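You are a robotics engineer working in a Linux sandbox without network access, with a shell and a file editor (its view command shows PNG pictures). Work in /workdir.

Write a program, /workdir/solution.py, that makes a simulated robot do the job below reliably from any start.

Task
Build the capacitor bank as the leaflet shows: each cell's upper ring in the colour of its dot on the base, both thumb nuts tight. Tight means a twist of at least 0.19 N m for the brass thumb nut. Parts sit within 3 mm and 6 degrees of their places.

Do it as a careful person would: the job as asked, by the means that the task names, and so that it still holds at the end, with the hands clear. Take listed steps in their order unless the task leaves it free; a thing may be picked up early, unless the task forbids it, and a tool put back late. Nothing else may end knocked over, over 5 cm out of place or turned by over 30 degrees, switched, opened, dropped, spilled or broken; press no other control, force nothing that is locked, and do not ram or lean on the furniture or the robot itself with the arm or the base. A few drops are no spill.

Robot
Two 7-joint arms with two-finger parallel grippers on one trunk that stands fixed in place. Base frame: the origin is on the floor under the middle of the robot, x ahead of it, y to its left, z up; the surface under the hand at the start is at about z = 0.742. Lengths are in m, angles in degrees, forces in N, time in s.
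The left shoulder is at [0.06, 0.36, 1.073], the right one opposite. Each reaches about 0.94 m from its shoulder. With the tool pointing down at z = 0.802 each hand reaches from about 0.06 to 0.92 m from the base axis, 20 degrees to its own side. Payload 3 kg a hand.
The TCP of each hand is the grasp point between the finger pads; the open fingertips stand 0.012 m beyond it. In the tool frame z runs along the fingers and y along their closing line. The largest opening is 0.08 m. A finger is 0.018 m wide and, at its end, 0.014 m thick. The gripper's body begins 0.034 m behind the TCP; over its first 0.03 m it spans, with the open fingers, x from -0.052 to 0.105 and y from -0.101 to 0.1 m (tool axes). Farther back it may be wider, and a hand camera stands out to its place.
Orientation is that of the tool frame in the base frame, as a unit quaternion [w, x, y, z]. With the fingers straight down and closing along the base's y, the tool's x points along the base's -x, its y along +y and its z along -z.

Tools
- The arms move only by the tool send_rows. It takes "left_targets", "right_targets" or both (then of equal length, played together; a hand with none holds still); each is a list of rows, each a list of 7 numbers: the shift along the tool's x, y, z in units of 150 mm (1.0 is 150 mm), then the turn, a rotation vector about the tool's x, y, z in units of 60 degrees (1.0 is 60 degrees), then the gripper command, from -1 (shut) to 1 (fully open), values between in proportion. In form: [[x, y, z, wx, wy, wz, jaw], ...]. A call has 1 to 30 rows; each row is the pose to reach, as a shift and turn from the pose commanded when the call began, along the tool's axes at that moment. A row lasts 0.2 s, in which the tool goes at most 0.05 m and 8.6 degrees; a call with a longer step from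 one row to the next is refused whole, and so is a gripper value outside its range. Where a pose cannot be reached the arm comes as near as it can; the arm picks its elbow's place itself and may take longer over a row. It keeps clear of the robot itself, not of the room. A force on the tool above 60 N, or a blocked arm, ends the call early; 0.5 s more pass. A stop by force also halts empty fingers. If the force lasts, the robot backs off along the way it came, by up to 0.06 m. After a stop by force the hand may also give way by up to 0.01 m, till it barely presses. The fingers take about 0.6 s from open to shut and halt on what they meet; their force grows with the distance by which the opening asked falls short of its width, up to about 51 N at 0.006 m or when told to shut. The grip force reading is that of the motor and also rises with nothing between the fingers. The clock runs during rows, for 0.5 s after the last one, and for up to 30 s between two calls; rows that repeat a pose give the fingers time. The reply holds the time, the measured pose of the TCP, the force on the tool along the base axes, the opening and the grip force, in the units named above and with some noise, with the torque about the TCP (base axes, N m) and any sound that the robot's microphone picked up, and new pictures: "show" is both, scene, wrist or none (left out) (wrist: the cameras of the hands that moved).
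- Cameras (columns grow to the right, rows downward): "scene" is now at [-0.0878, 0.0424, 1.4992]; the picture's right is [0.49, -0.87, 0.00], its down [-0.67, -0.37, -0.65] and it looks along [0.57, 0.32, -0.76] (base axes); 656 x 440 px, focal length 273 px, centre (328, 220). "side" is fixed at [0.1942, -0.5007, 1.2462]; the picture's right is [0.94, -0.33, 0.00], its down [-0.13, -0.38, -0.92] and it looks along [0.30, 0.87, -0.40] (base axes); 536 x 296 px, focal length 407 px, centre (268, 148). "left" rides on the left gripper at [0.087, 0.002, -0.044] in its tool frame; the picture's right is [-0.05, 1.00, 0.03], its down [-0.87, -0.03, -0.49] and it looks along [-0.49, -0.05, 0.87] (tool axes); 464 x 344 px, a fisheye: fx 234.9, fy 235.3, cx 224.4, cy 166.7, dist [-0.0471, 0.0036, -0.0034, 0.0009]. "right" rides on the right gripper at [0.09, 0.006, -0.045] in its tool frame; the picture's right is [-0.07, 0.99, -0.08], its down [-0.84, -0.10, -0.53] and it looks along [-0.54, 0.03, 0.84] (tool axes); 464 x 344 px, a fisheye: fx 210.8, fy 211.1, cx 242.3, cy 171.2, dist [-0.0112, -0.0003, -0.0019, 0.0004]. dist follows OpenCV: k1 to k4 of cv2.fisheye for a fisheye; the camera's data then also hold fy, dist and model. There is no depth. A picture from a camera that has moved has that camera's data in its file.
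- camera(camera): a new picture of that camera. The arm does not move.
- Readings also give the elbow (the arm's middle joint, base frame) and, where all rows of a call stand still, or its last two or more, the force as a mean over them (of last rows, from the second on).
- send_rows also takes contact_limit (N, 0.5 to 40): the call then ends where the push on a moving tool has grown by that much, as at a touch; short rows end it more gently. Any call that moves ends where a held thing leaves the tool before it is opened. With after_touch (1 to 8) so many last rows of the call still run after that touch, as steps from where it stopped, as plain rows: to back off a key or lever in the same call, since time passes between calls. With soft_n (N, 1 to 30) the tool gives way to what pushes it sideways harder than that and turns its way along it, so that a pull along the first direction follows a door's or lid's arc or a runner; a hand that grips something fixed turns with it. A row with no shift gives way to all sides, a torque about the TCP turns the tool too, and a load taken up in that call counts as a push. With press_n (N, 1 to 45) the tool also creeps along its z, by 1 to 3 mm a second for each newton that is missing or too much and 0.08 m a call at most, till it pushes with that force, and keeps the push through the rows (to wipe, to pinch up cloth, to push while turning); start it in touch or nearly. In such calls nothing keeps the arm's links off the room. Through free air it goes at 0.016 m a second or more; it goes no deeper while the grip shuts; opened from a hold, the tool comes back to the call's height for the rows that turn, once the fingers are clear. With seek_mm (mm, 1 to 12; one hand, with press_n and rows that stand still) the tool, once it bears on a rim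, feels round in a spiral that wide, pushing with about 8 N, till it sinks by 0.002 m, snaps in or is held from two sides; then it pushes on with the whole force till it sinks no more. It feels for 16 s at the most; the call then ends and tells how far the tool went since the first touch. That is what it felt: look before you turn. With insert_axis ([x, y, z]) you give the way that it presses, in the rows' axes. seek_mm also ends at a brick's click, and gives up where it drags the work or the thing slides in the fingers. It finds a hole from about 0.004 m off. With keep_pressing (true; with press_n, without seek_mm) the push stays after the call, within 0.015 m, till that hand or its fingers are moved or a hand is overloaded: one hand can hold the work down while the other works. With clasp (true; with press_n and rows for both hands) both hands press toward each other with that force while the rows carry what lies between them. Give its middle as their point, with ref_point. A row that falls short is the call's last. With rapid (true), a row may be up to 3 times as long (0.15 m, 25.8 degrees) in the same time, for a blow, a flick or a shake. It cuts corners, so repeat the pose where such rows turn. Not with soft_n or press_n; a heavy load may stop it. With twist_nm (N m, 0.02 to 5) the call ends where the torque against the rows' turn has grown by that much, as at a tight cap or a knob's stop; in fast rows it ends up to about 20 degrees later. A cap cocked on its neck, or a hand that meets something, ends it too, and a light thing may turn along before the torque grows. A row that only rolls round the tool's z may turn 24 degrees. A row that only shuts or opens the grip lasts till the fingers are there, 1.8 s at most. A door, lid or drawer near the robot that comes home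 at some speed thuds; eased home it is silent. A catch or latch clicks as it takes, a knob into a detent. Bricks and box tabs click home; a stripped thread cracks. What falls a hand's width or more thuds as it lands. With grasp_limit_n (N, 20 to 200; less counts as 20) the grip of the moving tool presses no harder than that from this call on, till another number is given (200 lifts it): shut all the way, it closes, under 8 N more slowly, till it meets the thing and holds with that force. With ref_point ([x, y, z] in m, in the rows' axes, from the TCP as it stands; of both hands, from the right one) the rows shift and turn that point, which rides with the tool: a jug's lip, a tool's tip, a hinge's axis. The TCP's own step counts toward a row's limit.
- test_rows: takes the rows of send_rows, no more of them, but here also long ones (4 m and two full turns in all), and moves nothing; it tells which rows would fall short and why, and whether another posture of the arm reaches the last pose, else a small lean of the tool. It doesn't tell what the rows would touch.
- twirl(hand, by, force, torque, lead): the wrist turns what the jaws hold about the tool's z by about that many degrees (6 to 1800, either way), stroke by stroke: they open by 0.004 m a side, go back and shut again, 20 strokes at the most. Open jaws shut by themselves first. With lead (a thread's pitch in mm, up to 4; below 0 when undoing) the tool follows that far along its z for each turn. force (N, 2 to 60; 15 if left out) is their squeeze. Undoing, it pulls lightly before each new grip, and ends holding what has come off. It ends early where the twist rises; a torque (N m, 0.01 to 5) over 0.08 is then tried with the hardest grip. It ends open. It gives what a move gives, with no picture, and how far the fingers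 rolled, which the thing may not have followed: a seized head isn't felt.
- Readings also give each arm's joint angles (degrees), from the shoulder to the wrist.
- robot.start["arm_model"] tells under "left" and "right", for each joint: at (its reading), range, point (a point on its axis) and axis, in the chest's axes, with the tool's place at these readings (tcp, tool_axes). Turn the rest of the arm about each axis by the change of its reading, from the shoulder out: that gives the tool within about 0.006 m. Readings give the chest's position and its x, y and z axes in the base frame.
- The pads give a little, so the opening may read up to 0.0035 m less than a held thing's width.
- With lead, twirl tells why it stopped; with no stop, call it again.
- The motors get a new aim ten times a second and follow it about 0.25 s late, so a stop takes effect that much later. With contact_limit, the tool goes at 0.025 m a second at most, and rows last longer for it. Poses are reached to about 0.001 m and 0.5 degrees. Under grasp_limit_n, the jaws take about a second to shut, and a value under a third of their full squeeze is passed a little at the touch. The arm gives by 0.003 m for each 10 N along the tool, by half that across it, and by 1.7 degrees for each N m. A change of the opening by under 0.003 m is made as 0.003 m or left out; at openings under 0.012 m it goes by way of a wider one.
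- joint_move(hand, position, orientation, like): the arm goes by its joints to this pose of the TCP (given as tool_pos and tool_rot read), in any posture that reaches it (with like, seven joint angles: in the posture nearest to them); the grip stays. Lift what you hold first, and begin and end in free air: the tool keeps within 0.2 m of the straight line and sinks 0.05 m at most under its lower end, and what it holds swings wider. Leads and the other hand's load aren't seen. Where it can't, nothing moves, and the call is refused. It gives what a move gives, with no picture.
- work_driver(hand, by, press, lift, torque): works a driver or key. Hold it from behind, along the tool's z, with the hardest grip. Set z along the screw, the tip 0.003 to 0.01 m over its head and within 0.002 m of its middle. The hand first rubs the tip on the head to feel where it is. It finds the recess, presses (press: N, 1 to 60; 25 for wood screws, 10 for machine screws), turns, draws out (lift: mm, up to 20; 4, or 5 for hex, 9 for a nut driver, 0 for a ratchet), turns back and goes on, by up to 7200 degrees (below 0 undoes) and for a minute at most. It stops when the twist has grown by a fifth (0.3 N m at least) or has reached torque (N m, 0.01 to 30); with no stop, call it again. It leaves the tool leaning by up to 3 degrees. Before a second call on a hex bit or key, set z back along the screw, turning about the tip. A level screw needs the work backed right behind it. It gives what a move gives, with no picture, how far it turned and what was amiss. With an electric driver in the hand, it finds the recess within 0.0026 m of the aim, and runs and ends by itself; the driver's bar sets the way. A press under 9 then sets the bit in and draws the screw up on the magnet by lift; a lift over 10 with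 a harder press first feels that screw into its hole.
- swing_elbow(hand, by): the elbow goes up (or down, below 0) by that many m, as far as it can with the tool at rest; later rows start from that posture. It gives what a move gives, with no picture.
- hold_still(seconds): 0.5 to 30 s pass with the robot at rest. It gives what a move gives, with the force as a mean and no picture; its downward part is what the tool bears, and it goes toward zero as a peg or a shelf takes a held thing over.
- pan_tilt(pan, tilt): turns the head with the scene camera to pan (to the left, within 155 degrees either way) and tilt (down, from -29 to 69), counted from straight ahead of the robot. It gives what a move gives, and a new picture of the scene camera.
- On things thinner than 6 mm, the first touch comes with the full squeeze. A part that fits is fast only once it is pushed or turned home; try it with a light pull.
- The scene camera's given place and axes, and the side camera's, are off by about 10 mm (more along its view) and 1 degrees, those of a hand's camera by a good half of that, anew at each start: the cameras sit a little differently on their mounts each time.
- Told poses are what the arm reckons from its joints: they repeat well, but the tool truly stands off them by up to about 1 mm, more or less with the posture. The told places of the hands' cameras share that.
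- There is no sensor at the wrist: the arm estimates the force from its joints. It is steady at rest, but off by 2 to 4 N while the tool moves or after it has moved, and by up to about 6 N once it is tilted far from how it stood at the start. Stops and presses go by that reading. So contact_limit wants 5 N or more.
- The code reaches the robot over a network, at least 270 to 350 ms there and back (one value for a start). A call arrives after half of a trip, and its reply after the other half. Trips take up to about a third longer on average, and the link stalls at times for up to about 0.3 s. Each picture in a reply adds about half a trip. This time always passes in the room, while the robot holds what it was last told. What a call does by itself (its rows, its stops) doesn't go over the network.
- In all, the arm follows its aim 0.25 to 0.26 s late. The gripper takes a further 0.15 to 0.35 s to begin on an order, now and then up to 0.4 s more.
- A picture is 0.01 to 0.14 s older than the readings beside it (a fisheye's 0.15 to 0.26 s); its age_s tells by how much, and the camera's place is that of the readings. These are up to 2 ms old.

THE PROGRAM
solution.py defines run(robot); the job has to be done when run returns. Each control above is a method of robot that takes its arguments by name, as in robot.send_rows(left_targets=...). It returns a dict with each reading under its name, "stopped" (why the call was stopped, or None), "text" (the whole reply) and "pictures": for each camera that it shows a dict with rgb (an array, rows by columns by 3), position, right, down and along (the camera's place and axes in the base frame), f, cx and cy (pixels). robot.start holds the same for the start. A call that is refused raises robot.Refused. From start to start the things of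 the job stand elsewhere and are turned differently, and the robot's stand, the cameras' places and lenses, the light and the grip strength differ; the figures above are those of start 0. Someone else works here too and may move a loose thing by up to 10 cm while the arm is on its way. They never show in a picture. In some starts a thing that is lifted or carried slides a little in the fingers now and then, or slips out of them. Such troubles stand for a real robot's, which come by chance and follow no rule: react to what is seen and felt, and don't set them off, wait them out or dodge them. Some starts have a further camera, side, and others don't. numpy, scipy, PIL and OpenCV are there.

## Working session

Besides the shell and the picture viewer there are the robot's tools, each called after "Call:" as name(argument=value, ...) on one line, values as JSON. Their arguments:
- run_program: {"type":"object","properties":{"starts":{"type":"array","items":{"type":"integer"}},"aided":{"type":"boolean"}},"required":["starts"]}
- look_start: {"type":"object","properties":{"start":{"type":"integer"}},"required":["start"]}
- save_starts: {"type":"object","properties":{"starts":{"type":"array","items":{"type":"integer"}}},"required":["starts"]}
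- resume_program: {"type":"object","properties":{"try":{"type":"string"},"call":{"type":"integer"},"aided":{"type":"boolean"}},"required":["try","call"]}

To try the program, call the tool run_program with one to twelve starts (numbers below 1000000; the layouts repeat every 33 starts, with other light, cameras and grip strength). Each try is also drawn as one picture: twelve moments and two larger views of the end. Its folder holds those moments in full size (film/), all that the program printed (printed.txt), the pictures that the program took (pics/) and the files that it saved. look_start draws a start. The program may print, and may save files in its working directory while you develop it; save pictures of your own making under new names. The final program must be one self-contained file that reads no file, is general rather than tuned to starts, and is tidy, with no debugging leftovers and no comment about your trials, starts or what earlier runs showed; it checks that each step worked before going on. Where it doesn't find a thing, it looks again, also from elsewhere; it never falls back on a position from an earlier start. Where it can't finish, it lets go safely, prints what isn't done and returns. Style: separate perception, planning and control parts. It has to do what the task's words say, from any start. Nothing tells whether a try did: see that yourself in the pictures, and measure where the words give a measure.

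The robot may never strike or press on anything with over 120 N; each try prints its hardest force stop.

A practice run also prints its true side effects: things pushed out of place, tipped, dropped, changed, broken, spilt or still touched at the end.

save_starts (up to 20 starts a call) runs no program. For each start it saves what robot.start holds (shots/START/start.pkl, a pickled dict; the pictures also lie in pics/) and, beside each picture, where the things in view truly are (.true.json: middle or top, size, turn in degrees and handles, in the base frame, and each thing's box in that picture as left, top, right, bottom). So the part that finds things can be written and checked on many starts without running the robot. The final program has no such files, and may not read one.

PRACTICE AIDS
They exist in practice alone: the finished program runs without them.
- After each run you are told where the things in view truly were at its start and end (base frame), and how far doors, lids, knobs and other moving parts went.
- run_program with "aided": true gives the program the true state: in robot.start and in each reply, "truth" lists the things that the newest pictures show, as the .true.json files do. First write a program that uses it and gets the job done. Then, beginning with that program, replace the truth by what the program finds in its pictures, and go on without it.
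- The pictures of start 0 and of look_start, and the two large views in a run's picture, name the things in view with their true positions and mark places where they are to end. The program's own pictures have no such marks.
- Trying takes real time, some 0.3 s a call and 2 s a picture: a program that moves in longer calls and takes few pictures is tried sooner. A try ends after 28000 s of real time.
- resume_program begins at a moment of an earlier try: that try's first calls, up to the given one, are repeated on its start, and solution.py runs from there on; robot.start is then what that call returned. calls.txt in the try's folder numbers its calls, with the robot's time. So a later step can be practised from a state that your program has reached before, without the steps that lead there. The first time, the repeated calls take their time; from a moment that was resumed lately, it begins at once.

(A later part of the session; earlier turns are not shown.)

```bash
cd /workdir && cat src/a_head.py src/b_shapes.py src/c_view.py
```

```text
"""Builds the capacitor bank of the leaflet with a two-armed robot.

Parts of this file: geometry and the kit's shapes, perception (hand cameras), planning (reach,
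clearance, grasps), control (one arm's moves) and the job (the leaflet's steps, each one checked).
Lengths are in m and angles in degrees, except for joint vectors, which are in radians.
"""
import itertools
from dataclasses import dataclass, field
from functools import cached_property, lru_cache

import cv2
import numpy as np
from scipy import fft, ndimage
from scipy.optimize import least_squares
from scipy.spatial.transform import Rotation

# ======================================================================================
# Geometry
# ======================================================================================

MM = 0.001
X, Y, Z = np.eye(3)
TOOL_DOWN = np.diag([-1.0, 1.0, -1.0])
inverse = np.linalg.inv
length = np.linalg.norm


class Trouble(Exception):
    """A step did not work out."""


def unit(v):
    return v / (length(v, axis=-1, keepdims=True) + 1e-12)


def turn(axis, degrees):
    return Rotation.from_rotvec(np.radians(degrees)[..., None] * np.asarray(axis, float)).as_matrix()


def pose(position=(0, 0, 0), rotation=np.eye(3)):
    """A pose as a 4 x 4 matrix, or a stack of them."""
    result = np.zeros(np.broadcast_shapes(np.shape(position)[:-1], np.shape(rotation)[:-2]) + (4, 4))
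    result[..., :3, :3], result[..., :3, 3], result[..., 3, 3] = rotation, position, 1
    return result


def shifted(frame, offset):
    return pose(offset) @ frame


def carry(frame, points):
    """Points given in a frame (or in each of a stack of frames), in that frame's parent."""
    points = np.asarray(points, float)
    if frame.ndim == 2:
        return points @ frame[:3, :3].T + frame[:3, 3]
    return points @ frame[:, :3, :3].transpose(0, 2, 1) + frame[:, None, :3, 3]


def heading(v):
    return np.degrees(np.arctan2(v[1], v[0]))


def angle_between(a, b):
    return np.degrees(np.arccos(np.clip(np.sum(unit(a) * unit(b), axis=-1), -1, 1)))


def rotation_vector(rotation):
    return Rotation.from_matrix(rotation).as_rotvec(degrees=True)


def blend(a, b, share):
    """The pose that lies a share of the straight way from a to b."""
    swing = turn(rotation_vector(b[:3, :3] @ a[:3, :3].T), share)
    return pose(a[:3, 3] + share * (b[:3, 3] - a[:3, 3]), swing @ a[:3, :3])


def tool_rotation(yaw, pitch=0.0, roll=0.0):
    """Fingers down, the camera facing along yaw; pitch swings the fingers that way too."""
    return turn(Z, yaw) @ turn(Y, -pitch) @ turn(X, roll) @ TOOL_DOWN


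def lattice(*axes):
    return np.stack(np.meshgrid(*axes, indexing="ij"), axis=-1)


@dataclass
class Solid:
    """A box, or a cylinder about its frame's z, with half sizes along the frame's axes."""
    frame: np.ndarray
    half: tuple
    round: bool = False
    holes: tuple = ()  # (x, y, radius) of bores along z that can be seen through

    def moved(self, frame):
        return Solid(frame @ self.frame, self.half, self.round, self.holes)

    def local(self, points):
        return (points - self.frame[:3, 3]) @ self.frame[:3, :3]

    def distance(self, points):
        local = np.abs(self.local(points))
        if self.round:
            beyond = np.stack([np.hypot(local[..., 0], local[..., 1]) - self.half[0], local[..., 2] - self.half[2]], -1)
        else:
            beyond = local - self.half
        return length(np.maximum(beyond, 0), axis=-1) + np.minimum(beyond.max(-1), 0)

    def hides(self, eye, points):
        """Which points lie behind this solid as seen from the eye."""
        start, half = self.local(eye), np.maximum(np.array(self.half) - 0.3 * MM, 0)
        way = self.local(points) - start + 1e-12
        a, b = (-half - start) / way, (half - start) / way
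        enter, leave = np.minimum(a, b).max(-1), np.minimum(np.maximum(a, b).min(-1), 1)
        if self.round:
            speed = (way[..., :2] ** 2).sum(-1)
            nearest = -(way[..., :2] @ start[:2]) / speed
            chord = np.sqrt(np.maximum(nearest ** 2 - (start[:2] @ start[:2] - half[0] ** 2) / speed, 0))
            enter, leave = np.maximum(enter, nearest - chord), np.minimum(leave, nearest + chord)
        hidden = np.maximum(enter, 0) < leave
        for x, y, radius in self.holes:
            ends = [length(start[:2] + t[..., None] * way[..., :2] - [x, y], axis=-1) for t in (enter, leave)]
            hidden &= np.maximum(*ends) > radius + 0.1 * MM
        return hidden


PAINTS = ["blue", "red", "copper", "brass", "black", "dark", "white"]


class Shape:
    """A thing's surface, sampled for comparison with pictures. It is put together in mm.

    An edge sample holds a point, the edge's direction and the normals of the faces on either side;
    a marked one shows also where it is no outline. A spot holds a point and its normal, and has a paint.
    """

    def __init__(self, scale=1.0, spacing=2.0):
        self.unit, self.spacing = scale * MM, spacing
        self.solids, self.edges, self.marked = [], np.zeros((0, 4, 3)), np.zeros(0, bool)
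        self.spots, self.paints = np.zeros((0, 2, 3)), np.zeros(0, str)

    def steps(self, start, end, coarse=1):
        count = max(1, round(length(np.subtract(end, start)) / self.spacing / coarse))
        return np.linspace(start, end, 2 * count + 1)[1::2]

    def add_edges(self, points, direction, one_side, other_side, marked=True):
        rows = np.stack(np.broadcast_arrays(points * self.unit, direction, one_side, other_side), -2).reshape(-1, 4, 3)
        self.edges, self.marked = np.r_[self.edges, rows], np.r_[self.marked, np.full(len(rows), marked)]

    def add_spots(self, points, normals, paint):
        rows = np.stack(np.broadcast_arrays(points * self.unit, normals), -2).reshape(-1, 2, 3)
        self.spots, self.paints = np.r_[self.spots, rows], np.r_[self.paints, np.full(len(rows), paint)]

    def spokes(self, radius, coarse=1, least=12):
        angles = np.linspace(0, 2 * np.pi, max(least, round(2 * np.pi * radius / self.spacing / coarse)), endpoint=False)
        return np.stack([np.cos(angles), np.sin(angles), 0 * angles], -1)

    def turned(self, profile, centre=(0, 0, 0)):
        """Adds a round body: (radius, height, paint of what follows), up its outside and inward on top."""
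        corners, paints = np.array([row[:2] for row in profile], float), [row[2] for row in profile]
        normals = unit(np.diff(corners, axis=0) @ [[0, -1], [1, 0]])
        for k, (normal, start, end) in enumerate(zip(normals, corners, corners[1:])):
            if k:
                out, before = self.spokes(start[0]), normals[k - 1]
                self.add_edges(centre + start[0] * out + start[1] * Z, np.cross(Z, out), before[0] * out + before[1] * Z,
                               normal[0] * out + normal[1] * Z, paints[k] != paints[k - 1] or normal @ before < 0.3)
            for radius, height in self.steps(start, end, 2):
                out = self.spokes(radius, 2.5, 8)
                self.add_spots(centre + radius * out + height * Z, normal[0] * out + normal[1] * Z, paints[k])
            if end[1] > start[1]:
                out, radius = self.spokes(0, least=40), min(start[0], end[0])
                sides = [(normal[0] * out + normal[1] * Z) @ turn(Z, angle) for angle in (-4.5, 4.5)]
                points = np.array([centre + r * out + height * Z for r, height in self.steps(start, end)])
                self.add_edges(points, normal[0] * Z - normal[1] * out, *sides, marked=False)
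                self.solids.append(Solid(pose((centre + (start[1] + end[1]) / 2 * Z) * self.unit),
                                         np.array([radius, radius, (end[1] - start[1]) / 2]) * self.unit, True))
        return self

    def plate(self, size, paint, holes=(), centre=(0, 0, 0)):
        """Adds a box with bores (x, y, radius) along z."""
        half, axes = np.array(size) / 2, np.eye(3)
        for k, one, other in itertools.product(range(3), (-1, 1), (-1, 1)):
            sides = one * axes[k - 1], other * axes[k - 2]
            self.add_edges(centre + self.steps(*[half * (sum(sides) + end * axes[k]) for end in (-1, 1)]), axes[k], *sides)
        for k, side in itertools.product(range(3), (-1, 1)):
            points = lattice(*[[side * h] if i == k else self.steps(-h, h, 2) for i, h in enumerate(half)]).reshape(-1, 3)
            for x, y, radius in holes:
                points = points[length(points[:, :2] - [x, y], axis=1) > radius + 1]
            self.add_spots(centre + points, side * axes[k], paint)
        for (x, y, radius), side in itertools.product(holes, (-1, 1)):
            out = self.spokes(radius, least=30)
            self.add_edges(centre + radius * out + [x, y, side * half[2]], np.cross(Z, out), side * Z, -out)
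        self.solids.append(Solid(pose(np.array(centre) * self.unit), half * self.unit, False, np.array(holes) * self.unit))
        return self

    @cached_property
    def painted_spots(self):
        """Some spots of each paint, and the index of that paint."""
        order = np.random.default_rng(0).permutation(len(self.spots))
        chosen = [(i, k) for k, paint in enumerate(PAINTS) for i in order[self.paints[order] == paint][:60]]
        return self.spots[[i for i, _ in chosen]], np.array([k for _, k in chosen])

    @cached_property
    def balls(self):
        """Points of the surface as balls without a radius, for clearance."""
        points = self.edges[:, 0]
        points = points[np.unique(np.rint(points / (5 * MM)), axis=0, return_index=True)[1]]
        return np.c_[points, np.zeros(len(points))]

    @cached_property
    def top(self):
        """The edge samples and the spots' points of the widest face that looks up."""
        face = self.spots[self.spots[:, 1, 2] > 0.99, 0]
        height = face[np.argmax(length(face[:, :2], axis=1)), 2]
        return self.edges[abs(self.edges[:, 0, 2] - height) < 1e-6], face[abs(face[:, 2] - height) < 1e-6]

    def facing(self, eye):
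        """The edge samples that show from a place in the shape's frame, and which of them are outlines."""
        fronts = np.einsum("nij,nj->ni", self.edges[:, 2:], eye - self.edges[:, 0]) > 0
        shown = (fronts[:, 0] != fronts[:, 1]) | (self.marked & fronts.all(1))
        for solid in self.solids:
            shown[shown] = ~solid.hides(eye, self.edges[shown, 0])
        return self.edges[shown], ~fronts[shown].all(1)


# ======================================================================================
# The kit and the hand
# ======================================================================================
# The kit's sizes are nominal and in mm; its one common scale is measured on the base. The base's frame
# lies on its top face between the rods, with x from the red end to the black end and the dots at -y.
# Every other part has its frame in its middle; a cell's z points to its red ring.

PITCH = 42
SEATS = (np.arange(6) - 2.5) * PITCH
DOTS = np.array([[x, -31.3, 0.0] for x in SEATS])
RODS = (-142, 142)
ROD_HEIGHT, SPACER_HEIGHT, BASE_HEIGHT = 98, 16, 14
SIZES = {"link": (68, 20, 6), "frame": (308, 50, 9), "bar": (308, 28, 8), "cell": (35, 35, 78),
         "red post": (20, 20, 22), "black post": (20, 20, 22), "nut": (26, 26, 13)}
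COUNTS = {"link": 5, "frame": 1, "bar": 1, "cell": 6, "red post": 1, "black post": 1, "nut": 2}
CELL_BODY = 64

# The workplace is built round its grey mat: corners (m) of what is fixed, from the mat's middle.
FURNITURE = {"bench": ((-1, -0.212, -0.05), (1.5, 1, 0)),
             "wall": ((-1, -1.5, -1), (-0.432, 1, 2)),
             "back wall": ((-1, 0.48, -1), (2, 1, 2)),
             "instruments": ((0.475, 0.045, 0), (1.5, 0.2, 0.1)),
             "fuse holder": ((0.445, 0.085, 0), (0.48, 0.135, 0.05)),
             "wiring chart": ((0.55, 0.2, 0), (1.5, 1, 0.35))}
LEAFLET_LEAN = 60


def with_dots(shape):
    for dot, paint in zip(DOTS, itertools.cycle(["red", "black"])):
        shape.turned([(5, 0, ""), (4, 0, paint), (0, 0, "")], dot)
    return shape


def base_shape(scale):
    shape = with_dots(Shape(scale).plate((315, 75, BASE_HEIGHT), "", centre=(0, 0, -BASE_HEIGHT / 2)))
    for x in RODS:
        shape.turned([(9, 0, ""), (8, 0, "black"), (8, SPACER_HEIGHT, "black"), (3, SPACER_HEIGHT, ""),
                      (3, ROD_HEIGHT, ""), (0, ROD_HEIGHT, "")], x * X)
    return shape


def mat_shape():
    return Shape(spacing=12).plate((770, 380, 0.1), "")


def tray_shape(scale):
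    return Shape(scale, 4).plate((207, 133, 22), "black", [(x, y, 19.5) for x in (-72, 0, 72) for y in (-35, 35)])


def kit_shapes(scale):
    def post(paint):
        return Shape(scale, 1.2).turned([(0, -11, "brass"), (9.8, -11, "brass"), (9.8, -5.5, "brass"), (4.9, -5.5, paint),
                                         (4.9, 9, paint), (3.4, 11, paint), (0, 11, "")])

    rod_holes = [(x, 0, 4.5) for x in RODS]
    return {
        "link": Shape(scale).plate(SIZES["link"], "copper", [(-21, 0, 5), (21, 0, 5)]),
        "frame": Shape(scale, 3).plate(SIZES["frame"], "dark", rod_holes + [(x, 0, 19) for x in SEATS]),
        "bar": Shape(scale).plate(SIZES["bar"], "white", rod_holes + [(x, 0, 6.5) for x in SEATS[::5]]),
        "cell": Shape(scale, 2.5).turned([
            (0, -39, ""), (3, -38.5, ""), (3, -32, ""), (7.5, -32, "black"), (16, -32, "black"), (17.5, -30.5, "black"),
            (17.5, -24, "blue"), (17.5, 24, "red"), (17.5, 30.5, "red"), (16, 32, "red"), (7.5, 32, ""), (3, 32, ""),
            (3, 38.5, ""), (0, 39, "")]),
        "red post": post("red"),
        "black post": post("black"),
        "nut": Shape(scale, 1.5).turned([(0, -6.5, ""), (3.3, -6.5, "brass"), (7, -6.5, "brass"), (7, -2.5, "brass"),
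                                         (12.6, -2.5, "brass"), (12.6, 6.5, "brass"), (3.3, 6.5, ""), (0, 6.5, "")])}


MAX_OPENING = 80 * MM
FINGERTIP = 12 * MM


def mirrored(low, high):
    """A box of one finger and its twin on the other."""
    return [(np.array(low), np.array(high)),
            (np.array([low[0], -high[1], low[2]]), np.array([high[0], -low[1], high[2]]))]


def finger_boxes(opening):
    """The fingers as boxes (lowest and highest corner) in the tool's frame."""
    boxes = []
    for half_x, y0, y1, z0, z1 in ((9, 0, 14, -6, 12), (9, 8, 20, -16, -6), (10, 12, 27, -35, -16)):
        boxes += mirrored([-half_x * MM, opening / 2 + y0 * MM, z0 * MM], [half_x * MM, opening / 2 + y1 * MM, z1 * MM])
    return boxes


def sight_blockers(opening):
    palm = Solid(pose([0, 0, -0.072]), (0.024, 0.105, 0.039))
    return [palm] + [Solid(pose((low + high) / 2), (high - low) / 2 + 2 * MM) for low, high in finger_boxes(opening)]


def box_balls(low, high, rounding, spacing):
    """Balls (x, y, z, radius) that line a box with rounded edges."""
    low, high = np.asarray(low) + rounding, np.asarray(high) - rounding
    grid = lattice(*[np.linspace(a, b, int(np.ceil((b - a) / spacing)) + 1) for a, b in zip(low, high)])
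    outside = np.ones(grid.shape[:3], bool)
    outside[1:-1, 1:-1, 1:-1] = False
    return np.c_[grid[outside], np.full(outside.sum(), rounding)]


def chain_balls(start, end, radius, count):
    return np.c_[np.linspace(start, end, count), np.full(count, radius)]


def moved_balls(frame, balls):
    return np.c_[carry(frame, balls[:, :3]), balls[:, 3]]


def finger_balls(opening, stouter=0.0):
    wider = [stouter, stouter, 0]
    return np.vstack([box_balls(low - wider, high + wider, 0.0, 5 * MM) for low, high in finger_boxes(opening)])


def palm_balls():
    """The hand behind the fingers in the tool's frame: palm, rear box, camera on its bracket, wrist."""
    camera = moved_balls(pose([0.096, 0, -0.064], turn(Y, -34)), box_balls([-15, -18, -15], [15, 18, 15], 2, 7) * MM)
    return np.vstack([box_balls([-21, -102, -104], [21, 102, -34], 8, 10) * MM,
                      box_balls([-30, -40, -104], [30, 40, -44], 12, 14) * MM,
                      box_balls([-52, -18, -83], [-26, 18, -42], 1, 7) * MM,
                      camera, chain_balls(camera[:, :3].mean(0), [0.025, 0, -0.097], 7 * MM, 9),
                      chain_balls([0, 0, -140], [0, 0, -200], 48, 4) * MM,
                      chain_balls([0, -98, -113], [0, 98, -113], 13, 14) * MM,
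                      chain_balls([0, -72, -134], [0, 72, -134], 24, 9) * MM])


PALM = palm_balls()


# ======================================================================================
# Perception: cameras
# ======================================================================================

GAMMA = 2.2


def ramp(values, start, end):
    return np.clip((values - start) / (end - start), 0, 1)


def sample(image, pixels, method=cv2.INTER_LINEAR):
    flat = np.asarray(pixels, np.float32).reshape(-1, pixels.shape[-2], 2)
    return cv2.remap(image, flat, None, method).reshape(pixels.shape[:-1] + image.shape[2:])


class View:
    """A picture of a hand's fisheye camera, with the place from which it was taken."""

    def __init__(self, picture, eye, opening):
        axes = np.array([picture[k] for k in ("right", "down", "along")], float).T
        self.told = pose(picture["position"], Rotation.from_matrix(axes).as_matrix())
        self.eye, self.opening = eye, opening
        self.rgb = self.balanced(picture["rgb"].astype(np.float32))
        self.light = cv2.GaussianBlur(self.rgb ** GAMMA, (0, 0), 0.6)

    @staticmethod
    def balanced(rgb):
        """Takes the colour cast out: most of what lies under the camera is grey or white."""
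        pixels = rgb[:230:3, 70:-70:3].reshape(-1, 3)
        pixels = pixels[(pixels.min(1) > 25) & (pixels.max(1) < 245)]
        if len(pixels) < 100:
            return rgb
        tint = np.log(pixels) - np.log(pixels).mean(1, keepdims=True)
        cast = np.median(tint, axis=0)
        for width in (0.2, 0.1):
            cast = np.average(tint, 0, np.exp(-((tint - cast) ** 2).sum(1) / width ** 2) + 1e-9)
        return rgb * np.exp(-cast).astype(np.float32)

    @cached_property
    def paints(self):
        """For each pixel, how much it looks like each of the PAINTS (0 to 255)."""
        hue, depth, value = cv2.split(cv2.cvtColor(self.light ** (1 / GAMMA), cv2.COLOR_RGB2HSV))
        hue, depth = (hue + 60) % 360 - 60, depth * ramp(value, 0, 25)
        value = value / np.median(value[:230, 70:-70])
        glare = 0.35 * ramp(value, 1.3, 1.8) * ramp(hue, 5, 15) * ramp(hue, 80, 65) * ramp(depth, 0.05, 0.12)
        maps = [ramp(hue, 203, 215) * ramp(hue, 255, 240) * ramp(depth, 0.25, 0.5),
                ramp(hue, -30, -15) * ramp(hue, 20, 12) * ramp(depth, 0.15, 0.45),
                np.maximum(ramp(hue, 10, 17) * ramp(hue, 38, 28) * ramp(depth, 0.4, 0.7), glare),
                np.maximum(ramp(hue, 26, 35) * ramp(hue, 64, 50) * ramp(depth, 0.15, 0.6), glare),
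                ramp(value, 0.95, 0.45) * ramp(depth, 0.75, 0.45),
                ramp(value, 1.2, 0.4) * ramp(depth, 0.4, 0.2),
                ramp(value, 0.8, 1.5) * ramp(depth, 0.3, 0.15)]
        return (255 * np.dstack(maps)).astype(np.uint8)

    def paint_at(self, points, paint):
        """How much the points look like a paint (an index, or one for each point), and which are in sight."""
        column, row = np.moveaxis(np.clip(np.rint(self.project(points)), 0, self.eye.size - 1).astype(int), -1, 0)
        return self.paints[row, column, paint] / 255, self.eye.free_sight(round(self.opening, 2))[row, column]

    @property
    def frame(self):
        return self.told @ self.eye.correction

    @property
    def place(self):
        return self.frame[:3, 3]

    @property
    def tool(self):
        return self.told @ inverse(self.eye.told_mount)

    def project(self, points):
        return self.eye.project(carry(inverse(self.frame), points))

    def colours(self, points):
        return sample(self.rgb, self.project(points))

    def shows(self, points, solids=()):
        """Which points lie in the picture and are hidden neither by the hand nor by the solids."""
        seen = self.eye.shows(carry(inverse(self.tool), points), self.opening)
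        for solid in solids:
            seen &= ~solid.hides(self.place, points)
        return seen


class Eye:
    """A hand camera's lens and its mount on the tool, which calibrate() corrects."""

    def __init__(self, picture, tool):
        self.focal = np.array([picture["f"], picture["fy"]])
        self.centre = np.array([picture["cx"], picture["cy"]])
        self.bend = np.r_[np.asarray(picture["dist"])[::-1], 1.0]
        self.size = np.array(picture["rgb"].shape[1::-1])
        self.correction = np.eye(4)
        self.told_mount = inverse(tool) @ View(picture, self, MAX_OPENING).told
        self.calibrated = False

    @property
    def mount(self):
        return self.told_mount @ self.correction

    def project(self, points):
        radius = np.sqrt(points[..., :1] ** 2 + points[..., 1:2] ** 2) + 1e-12
        angle = np.minimum(np.arctan2(radius, points[..., 2:]), 1.5)
        return points[..., :2] * (angle * np.polyval(self.bend, angle ** 2) / radius) * self.focal + self.centre

    def rays(self, pixels):
        flat = (np.asarray(pixels, float) - self.centre) / self.focal
        angle = radius = length(flat, axis=-1, keepdims=True) + 1e-12
        for _ in range(8):
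            angle = radius / np.polyval(self.bend, angle ** 2)
        return np.concatenate([flat / radius * np.sin(angle), np.cos(angle)], axis=-1)

    def shows(self, points, opening):
        """Which points, given in the tool's frame, can be seen past the palm and the fingers."""
        local = carry(inverse(self.mount), points)
        pixels = self.project(local)
        seen = ((pixels > 4) & (pixels < self.size - 5)).all(-1) & (angle_between(local, Z) < 59)
        for solid in sight_blockers(opening):
            seen &= ~solid.hides(self.mount[:3, 3], points)
        return seen

    @lru_cache(maxsize=None)
    def free_sight(self, opening):
        """Which pixels look past the hand."""
        pixels = lattice(np.arange(0.5, self.size[1], 2), np.arange(0.5, self.size[0], 2))[..., ::-1]
        return np.kron(self.shows(carry(self.mount, self.rays(pixels)), opening), np.ones((2, 2), bool))


def level_map(view, frame, x_range, y_range, step):
    """The picture redrawn on the x-y plane of a frame: the grid's points and their colours."""
    points = carry(frame, lattice(np.arange(*x_range, step), np.arange(*y_range, step), [0.0])[:, :, 0])
    return points, view.colours(points)


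def peaks(score, size, least, count):
    """Indices of the highest local maxima, best first."""
    found = np.argwhere((score == ndimage.maximum_filter(score, size)) & (score > least))
    return found[np.argsort(-score[tuple(found.T)])][:count]
```

```bash
cd /workdir && cat src/f_kin.py src/g_plan.py
```

```text
# ======================================================================================
# Planning: reach and clearance
# ======================================================================================

class Kinematics:
    """One arm's joints. All methods take stacks of joint vectors or poses."""

    def __init__(self, model, chest):
        self.rest = np.radians(model["at"])
        self.low, self.high = np.radians(np.array(model["range"]) + [2, -2]).T
        self.low[3] = np.radians(28)  # the stretched elbow
        self.points, self.axes = np.array(model["point"]) + chest, unit(np.array(model["axis"]))
        self.tool = pose(np.array(model["tcp"]) + chest, Rotation.from_matrix(np.array(model["tool_axes"]).T).as_matrix())
        self.shoulder, self.sense = self.points[0], np.sign(self.axes[0, 2])

    def forward(self, joints):
        """The tool's poses, and a point and the direction of each joint's axis."""
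        frames, points, axes = np.tile(np.eye(4), (len(joints), 1, 1)), [], []
        for point, axis, change in zip(self.points, self.axes, (joints - self.rest).T[:, :, None, None]):
            points.append(frames[:, :3, :3] @ point + frames[:, :3, 3])
            axes.append(frames[:, :3, :3] @ axis)
            cross = np.cross(np.eye(3), axis)
            frames[:, :3, :3] = frames[:, :3, :3] @ (np.eye(3) + np.sin(change) * cross + (1 - np.cos(change)) * (cross @ cross))
            frames[:, :3, 3] = points[-1] - frames[:, :3, :3] @ point
        return frames @ self.tool, np.stack(points, 1), np.stack(axes, 1)

    def plain_posture(self, tools):
        """Elbow up, the arm pointing at the tool and the wrist turned to suit it."""
        bearing = np.arctan2(*(tools[:, :2, 3] - self.shoulder[:2]).T[::-1])
        upright = tools[:, :3, :3] @ TOOL_DOWN
        yaw = np.arctan2(upright[:, 1, 0] - upright[:, 0, 1], upright[:, 0, 0] + upright[:, 1, 1])
        middle = (self.low[6] + self.high[6]) / 2
        joints = np.tile(np.radians([0, 30, 0, 110, 0, 40, 0]), (len(tools), 1))
        joints[:, 0] = self.sense * bearing
        joints[:, 6] = (self.sense * (bearing - yaw) - middle + np.pi) % (2 * np.pi) - np.pi + middle
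        return joints

    def solve(self, tools, seed=None, rounds=60):
        """Joint vectors for the tool poses, and which of them reach their pose."""
        joints = self.plain_posture(tools) if seed is None else np.broadcast_to(seed, (len(tools), 7))
        joints, busy = np.clip(joints, self.low, self.high), np.arange(len(tools))
        for _ in range(rounds):
            now, points, axes = self.forward(joints[busy])
            swing = Rotation.from_matrix(tools[busy, :3, :3] @ now[:, :3, :3].transpose(0, 2, 1)).as_rotvec()
            error = np.c_[tools[busy, :3, 3] - now[:, :3, 3], 0.3 * swing]
            slopes = np.concatenate([np.cross(axes, now[:, None, :3, 3] - points), 0.3 * axes], axis=2)
            room = np.minimum(joints[busy] - self.low, self.high - joints[busy])
            eased = slopes * np.clip(room / 0.35, 0.05, 1)[..., None]
            step = (eased @ np.linalg.solve(slopes.transpose(0, 2, 1) @ eased + 1e-5 * np.eye(6), error[..., None]))[..., 0]
            step /= np.maximum(1, np.abs(step).max(1, keepdims=True) / 0.25)
            joints[busy] = np.clip(joints[busy] + step, self.low, self.high)
            busy = busy[length(error, axis=1) > 0.2 * MM]
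            if not len(busy):
                break
        return joints, ~np.isin(np.arange(len(tools)), busy)

    def spare(self, joints):
        """Degrees left to the nearest joint limit."""
        return np.degrees(np.minimum(joints - self.low, self.high - joints).min(-1))

    def link_balls(self, joints):
        """The arm from elbow to wrist as balls: their centres for each joint vector, and radii."""
        tools, points, axes = self.forward(joints)
        elbow, wrist, head, along = points[:, 3], points[:, 5], points[:, 6], tools[:, :3, 2]
        head = head + along * np.sum((wrist - head) * along, axis=1, keepdims=True)
        forearm = wrist + axes[:, 4] * np.sum((elbow - wrist) * axes[:, 4], axis=1, keepdims=True)
        bulge = 0.075 * self.sense * axes[:, 5]
        balls = [(head - 0.035 * along, 0.05), (head, 0.05), (wrist, 0.058), (wrist + bulge / 2, 0.058),
                 (elbow + 0.05 * axes[:, 3], 0.07), (elbow - 0.05 * axes[:, 3], 0.07), (points[:, 2], 0.07)]
        balls += [(wrist + share * (forearm - wrist), 0.062) for share in (0.55, 0.7, 0.85)]
        balls += [(wrist + share * (forearm - wrist) + (1 - share) * bulge, 0.055) for share in (0, 0.14, 0.28, 0.42)]
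        return np.stack([centre for centre, _ in balls], 1), np.array([radius for _, radius in balls])


AMPLE = 0.04


def ball_clearance(solids, centres, radii):
    """For each set of balls, its least distance to the solids, capped at AMPLE."""
    least = np.full(len(centres), AMPLE)
    for solid in solids:
        least = np.minimum(least, (solid.distance(centres) - radii).min(1))
    return least


def clearance(solids, frames, balls):
    """The least distance to the solids of a body made of balls, at each of a stack of poses."""
    least = np.full(len(frames), AMPLE)
    _, groups = np.unique(np.floor(balls[:, :3] / 0.04), axis=0, return_inverse=True)
    clusters = [balls[groups.ravel() == k] for k in range(groups.max() + 1)]
    middles = np.array([cluster[:, :3].mean(0) for cluster in clusters])
    radii = np.array([(length(c[:, :3] - m, axis=1) + c[:, 3]).max() for c, m in zip(clusters, middles)])
    middles = carry(frames, middles)
    for solid in solids:
        bounds = solid.distance(middles) - radii
        for k in np.flatnonzero((bounds < least[:, None]).any(0)):
            near = np.flatnonzero((bounds[:, k] < least) & (least > -5 * MM))
            if len(near):
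                exact = solid.distance(carry(frames[near], clusters[k][:, :3])) - clusters[k][:, 3]
                least[near] = np.minimum(least[near], exact.min(1))
    return least


# ======================================================================================
# Planning: grips, transfers, outlooks and routes
# ======================================================================================

PLATES = ("link", "frame", "bar")
TAKING_GAP, LEAVING_GAP = 14 * MM, 7 * MM  # how much wider than a part the fingers open


@dataclass
class Grip:
    """A way to hold a part: the tool's pose in the part's frame. Only a final grip can build the part in."""
    tool: np.ndarray
    width: float
    cost: float
    final: bool = True


def grips_for(kind, shape, eye):
    mm, (long, wide, thick) = shape.unit, np.array(SIZES[kind]) * shape.unit

    def from_above(lowest, pitch, x=0.0, yaw=0):
        height = lowest + FINGERTIP * np.cos(np.radians(pitch)) + 9 * MM * abs(np.sin(np.radians(pitch)))
        return pose([x, 0, height], tool_rotation(yaw, pitch))

    if kind == "cell":
        grips = [Grip(pose(along * mm * Z, tool_rotation(0, pitch)) @ pose(-short * MM * Z), wide, 0.004 * abs(along) + 0.2 * short)
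                 for pitch in range(-175, 180, 10) for along in (-26, -16, 0, 16, 26) for short in (2, 7)]
        grips += [Grip(pose(rotation=turn(Y, pitch)) @ pose(20 * mm * Z, TOOL_DOWN), wide, 0.3) for pitch in (0, 180)]
        grips += [Grip(pose(rotation=turn(X, side)) @ pose(17.5 * MM * Z, TOOL_DOWN), CELL_BODY * mm, 1.5, False) for side in (90, -90)]
    elif kind == "nut":
        grips = [Grip(from_above(-1.5 * mm, pitch), wide, abs(pitch) / 90, pitch == 0) for pitch in range(-50, 51, 10)]
    elif kind not in PLATES:
        grips = [Grip(from_above(-4 * mm, pitch), 9.8 * mm, abs(pitch) / 90) for pitch in range(-50, 51, 10)]
    elif kind == "link":
        grips = [Grip(from_above(0.5 * MM - thick / 2, pitch), wide, abs(pitch) / 15) for pitch in range(-30, 31, 10)]
        grips += [Grip(from_above(0.5 * MM - thick / 2, pitch, yaw=90), long, 1.5, False) for pitch in range(-30, 46, 15)]
    else:
        grips = [Grip(from_above(1.5 * MM - thick / 2, pitch, x * MM), wide, abs(pitch) / 15 + abs(x) / 40)
                 for pitch in range(-30, 31, 10) for x in range(-42, 43, 7)]
    clear = clearance(shape.solids, np.array([grip.tool for grip in grips]), PALM) > 5 * MM
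    if kind == "bar":  # one of its holes has to show, or a slide along it would go unseen
        hole = np.array([[SEATS[5] + x, 0, 4] for x in (-7, 10)]) * mm
        clear &= [eye.shows(carry(inverse(grip.tool), hole), wide).all() for grip in grips]
    return list(itertools.compress(grips, clear))


@dataclass
class Stations:
    """For each grip, the best way for one arm to hold a part that is at some pose."""
    costs: np.ndarray
    tools: np.ndarray


@dataclass
class Transfer:
    """One arm takes a part and sets it down: into its slot or, with no slot, on the bench to be taken anew."""
    cost: float
    arm: "Arm"
    part: Part
    grip: Grip
    take: np.ndarray
    leave: np.ndarray
    slot: "Slot" = None


def squeeze_cost(room, least, plenty):
    return np.where(room < least, np.inf, (1 - ramp(room, least, plenty)) ** 2)


class Planner:
    """Chooses how the arms reach things, by trying out many poses of the tool."""

    def __init__(self, scene, arms):
        self.scene, self.arms = scene, arms
        self.failures = []  # tool poses that did not work
        self.random = np.random.default_rng(0)

    def obstacles(self, without=None):
        columns = [Solid(pose(arm.kinematics.shoulder - 0.2 * Z), (0.1, 0.1, 0.3), True) for arm in self.arms]
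        return self.scene.solids(without) + columns

    @lru_cache(maxsize=None)
    def grips(self, arm, kind):
        return grips_for(kind, self.scene.shapes[kind], arm.eye)

    def posture_costs(self, arm, tools, solids, least_room):
        """How awkward each tool pose is for the arm (infinite: out of reach), and the joints for it."""
        joints, reached = arm.kinematics.solve(tools)
        costs = (2 * squeeze_cost(arm.kinematics.spare(joints), -1, 18) + 0.3 * joints[:, 2] ** 2
                 + 3 * squeeze_cost(ball_clearance(solids, *arm.kinematics.link_balls(joints)), least_room, AMPLE))
        return np.where(reached, costs, np.inf), joints

    def pose_costs(self, arm, tools, opening, solids):
        """How awkward it is to come straight down to each tool pose with the fingers so far open."""
        tests = [lambda t: np.where(angle_between(t[:, :3, 2], -Z) < 66, (angle_between(t[:, :3, 2], -Z) / 60) ** 2, np.inf),
                 lambda t: np.where(length(t[:, :2, 3] - arm.kinematics.shoulder[:2], axis=1) < 0.92, 0, np.inf),
                 lambda t: np.where(clearance(solids, t, finger_balls(opening)) > 0.3 * MM, 0, np.inf),
                 lambda t: 3 * squeeze_cost(clearance(solids, t, PALM), 1.5 * MM, 14 * MM),
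                 lambda t: 3 * (1 - ramp(clearance(solids, shifted(t, 3 * MM * Z), finger_balls(opening, 4 * MM)), -4 * MM, 0)),
                 lambda t: self.posture_costs(arm, t, solids, 3 * MM)[0],
                 lambda t: 0.3 * self.posture_costs(arm, shifted(t, 0.1 * Z), solids, 3 * MM)[0]]
        costs = np.zeros(len(tools))
        for test in tests:
            if np.isfinite(costs).any():
                costs[np.isfinite(costs)] += test(tools[np.isfinite(costs)])
        for failed in self.failures:
            costs += 4 * (1 - ramp(length(carry(tools, PALM[::200, :3]) - carry(failed, PALM[::200, :3]), axis=-1).max(1), 0.01, 0.08))
        return costs

    def stations(self, arm, part, frame, taking):
        """Tries every grip in every way in which it fits the part at this pose, and a little askew for taking it."""
        grips, solids = self.grips(arm, part.kind), self.obstacles(part)
        spins = pose(rotation=turn(Z, np.arange(0, 360, 180 if part.kind in PLATES else 10)))
        tools = frame @ spins @ np.array([grip.tool for grip in grips])[:, None]
        axis, skews = Z, np.zeros(1)
        if taking and part.kind == "cell" and abs(frame[2, 2]) < 0.5:
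            skews = np.array([0, -14, 14, -27, 27])
        elif taking and part.kind in PLATES:
            axis, skews = frame[:3, 0], np.array([0, -4, 4, -9, 9])
        tools = np.concatenate([pose(tools[..., :3, 3], turn(axis, skew) @ tools[..., :3, :3]) for skew in skews], axis=1)
        costs = np.repeat(3 * abs(skews) / max(skews.max(), 1), len(spins)) + np.zeros((len(grips), 1))
        widths = np.array([grip.width for grip in grips])
        for width in np.unique(widths):
            opening = min(width + (TAKING_GAP if taking else LEAVING_GAP), MAX_OPENING)
            costs[widths == width] += self.pose_costs(arm, tools[widths == width].reshape(-1, 4, 4), opening, solids).reshape(-1, costs.shape[1])
        if not taking:  # the dots show best from in front of the base
            costs += 0.2 * (1 + tools[..., :3, 0] @ self.scene.base[:3, 1])
        best = np.arange(len(grips)), costs.argmin(1)
        return Stations(costs[best], tools[best])

    def cheapest(self, part, takes, leaves, slot):
        """The best transfer, given each arm's stations at its two ends."""
        options = []
        for arm in self.arms:
            grips = self.grips(arm, part.kind)
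            costs = takes[arm].costs + leaves[arm].costs + [grip.cost if grip.final or not slot else np.inf for grip in grips]
            k = int(np.argmin(costs))
            options.append(Transfer(costs[k] + 0.4 * arm.parked, arm, part, grips[k], takes[arm].tools[k], leaves[arm].tools[k], slot))
        return min(options, key=lambda option: option.cost)

    def transfer(self, part, slots):
        """The best way of a part into one of the slots, by way of a free spot on the bench if need be."""
        def both(frame, taking):
            return {arm: self.stations(arm, part, frame, taking) for arm in self.arms}

        def into_slots(takes):
            return min((self.cheapest(part, takes, leaves, slot) for slot, leaves in goals), key=lambda option: option.cost)

        takes, goals = both(part.frame, True), [(slot, both(slot.pose(self.scene), False)) for slot in slots]
        best = into_slots(takes)
        least = min(stations.costs.min() for stations in takes.values())
        for tried, spot in enumerate(self.free_spots(part)):
            if best.cost <= least + 6 + 0.3 * tried:
                break
            onward = into_slots(both(spot, True))
            if onward.cost + least + 1 < best.cost:
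                first = self.cheapest(part, takes, both(spot, False), None)
                first.cost += onward.cost + 1
                best = min(best, first, key=lambda option: option.cost)
        return best

    def free_spots(self, part):
        """Poses in which a part could rest on the mat for a while, the roomiest and handiest first."""
        scene, (tilt, height) = self.scene, STANCES[part.kind][0]
        points = Area(scene.mat, (-0.3, 0.36), (-0.15, 0.15)).grid(0.01, [height * scene.unit]).reshape(-1, 3)
        yaws = {"cell": [90, 270, 60, 300, 120, 240, 0, 180], "link": [0, 45, 90, 135]}.get(part.kind, [0])
        frames = pose(points[:, None], scene.mat[:3, :3] @ turn(Z, yaws) @ turn(X, tilt)).reshape(-1, 4, 4)
        others = [solid for solid in scene.solids(part) if solid is not scene.fixtures["bench"]]
        spans = np.array([length(frames[:, :2, 3] - arm.kinematics.shoulder[:2], axis=1) for arm in self.arms])
        costs = (3 * squeeze_cost(clearance(others, frames, scene.shapes[part.kind].balls[::4]), 8 * MM, AMPLE)
                 + 10 * ((spans - 0.55) ** 2).sum(0) + 0.05 * np.tile(np.arange(len(yaws)), len(points)))
        for _ in range(12):
            if np.isfinite(costs.min()):
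                spot = frames[np.argmin(costs)]
                yield spot
                costs += 3 * (length(frames[:, :3, 3] - spot[:3, 3], axis=1) < 0.07) * (abs(frames - spot)[:, :3, :3].max((1, 2)) < 0.1)

    def outlooks(self, arm, points, heights):
        """Free poses from which the camera sees all the points: their costs, the tool's poses and the joints."""
        count, middle, solids, draw = 4000, points.mean(0), self.obstacles(), self.random.uniform
        tools = pose(middle + draw([-0.22, -0.22, heights[0]], [0.22, 0.22, heights[1]], (count, 3)),
                     tool_rotation(heading(middle - arm.kinematics.shoulder) + draw(-110, 110, count), draw(-35, 35, count), draw(-25, 25, count)))
        tools = tools[arm.eye.shows(carry(inverse(tools), points), MAX_OPENING).all(1)]
        tools = tools[angle_between((tools @ arm.eye.mount)[:, None, :3, 3] - points, Z).max(1) < 57][:900]
        tools = tools[clearance(solids, tools, np.vstack([PALM, finger_balls(MAX_OPENING)])) > 0.025]
        if not len(tools):
            return np.zeros(0), tools, np.zeros((0, 7))
        costs, joints = self.posture_costs(arm, tools, solids, 0.025)
        return costs[costs < 1.5], tools[costs < 1.5], joints[costs < 1.5]

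    def views_of(self, arm, point, reach, height, count):
        """Up to so many stops (tool pose, joints) from which the camera sees a point from different sides."""
        costs, tools, joints = self.outlooks(arm, point + reach * np.array([X, Y, -X, -Y]), (height - 0.02, height + 0.02))
        sides, stops, now = (tools @ arm.eye.mount)[:, :3, 3] - point, [], arm.joints
        costs = costs + (angle_between(sides, Z) / 35) ** 2
        for _ in range(min(count, len(tools))):
            k = np.argmin(costs + 0.4 * abs(joints - now).max(1))
            stops.append((tools[k], joints[k]))
            costs, now = costs + 4 * ramp(angle_between(sides, sides[k]), 42, 0), joints[k]
        return stops

    def calibration_stops(self, arm, count):
        sized = resized(self.scene.base, self.scene.scale)
        dots = np.vstack([carry(sized, DOTS[::5] * MM) + 0.018 * side for side in (X, Y, -X, -Y)] + [carry(sized, DOTS * MM)])
        _, tools, joints = self.outlooks(arm, dots, (0.14, 0.28))
        chosen = most_telling(arm.eye, tools, sized, count) if len(tools) else []
        return [(tools[k], joints[k]) for k in sorted(chosen, key=lambda k: joints[k, 6])]

    def standoff(self, arm, tool, body, without):
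        """A stop over a tool pose, where the hand and its load are above the work and well clear of everything."""
        lowest = (carry(tool, body[:, :3])[:, 2] - body[:, 3]).min()
        level = self.scene.base[2, 3] + ROD_HEIGHT * self.scene.unit + 0.03
        offsets = lattice(*[[0, -0.03, 0.03, -0.06, 0.06]] * 2, [0, 0.04, 0.08]).reshape(-1, 3)
        tools, solids = shifted(tool, offsets + max(level - lowest, 0) * Z), self.obstacles(without)
        costs, joints = self.posture_costs(arm, tools, solids, 0)
        costs += 15 * length(offsets, axis=1) + 20 * (1 - ramp(clearance(solids, tools, body), 0, 0.025))
        if not np.isfinite(costs.min()):
            raise Trouble("there is no room for the arm")
        return tools[np.argmin(costs)], joints[np.argmin(costs)]

    def route(self, arm, stop, body, without):
        """Stops (tool pose, joints) between which the joints can swing straight, ending at the given one."""
        kinematics, solids = arm.kinematics, self.obstacles(without)

        def room(start, end):
            path = np.linspace(start, end, 3 + int(np.degrees(abs(end - start).max()) / 4))
            return np.minimum(clearance(solids, kinematics.forward(path)[0], body), ball_clearance(solids, *kinematics.link_balls(path)))

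        direct = room(arm.joints, stop[1])
        needed = min(0.018, direct[0] - 2 * MM, direct[-1] - 2 * MM)
        if direct.min() >= needed:
            return [stop]
        seeds = arm.joints + self.random.uniform(0.2, 0.8, (80, 1)) * (stop[1] - arm.joints)
        offsets = self.random.uniform([-1, -1, 0], [1, 1, 1], (80, 3)) * np.linspace(0.04, 0.25, 80)[:, None]
        tools = shifted(kinematics.forward(seeds)[0], offsets)
        joints, reached = kinematics.solve(tools, seeds)
        for via in zip(tools[reached], joints[reached]):
            if room(arm.joints, via[1]).min() >= needed and room(via[1], stop[1]).min() >= needed:
                return [via, stop]
        raise Trouble("there is no clear way for the arm")

    def parking(self, arm):
        """A stop high in front of the arm's own shoulder, out of the other arm's way."""
        ahead = heading(self.scene.mat[:3, 1]) - 5 if arm.side == "left" else -25
        tool = pose(arm.kinematics.shoulder + turn(Z, ahead) @ [0.32, 0, 0.3], tool_rotation(ahead + 80 * (arm.side == "left")))
        return tool, arm.kinematics.solve(tool[None])[0][0]
```

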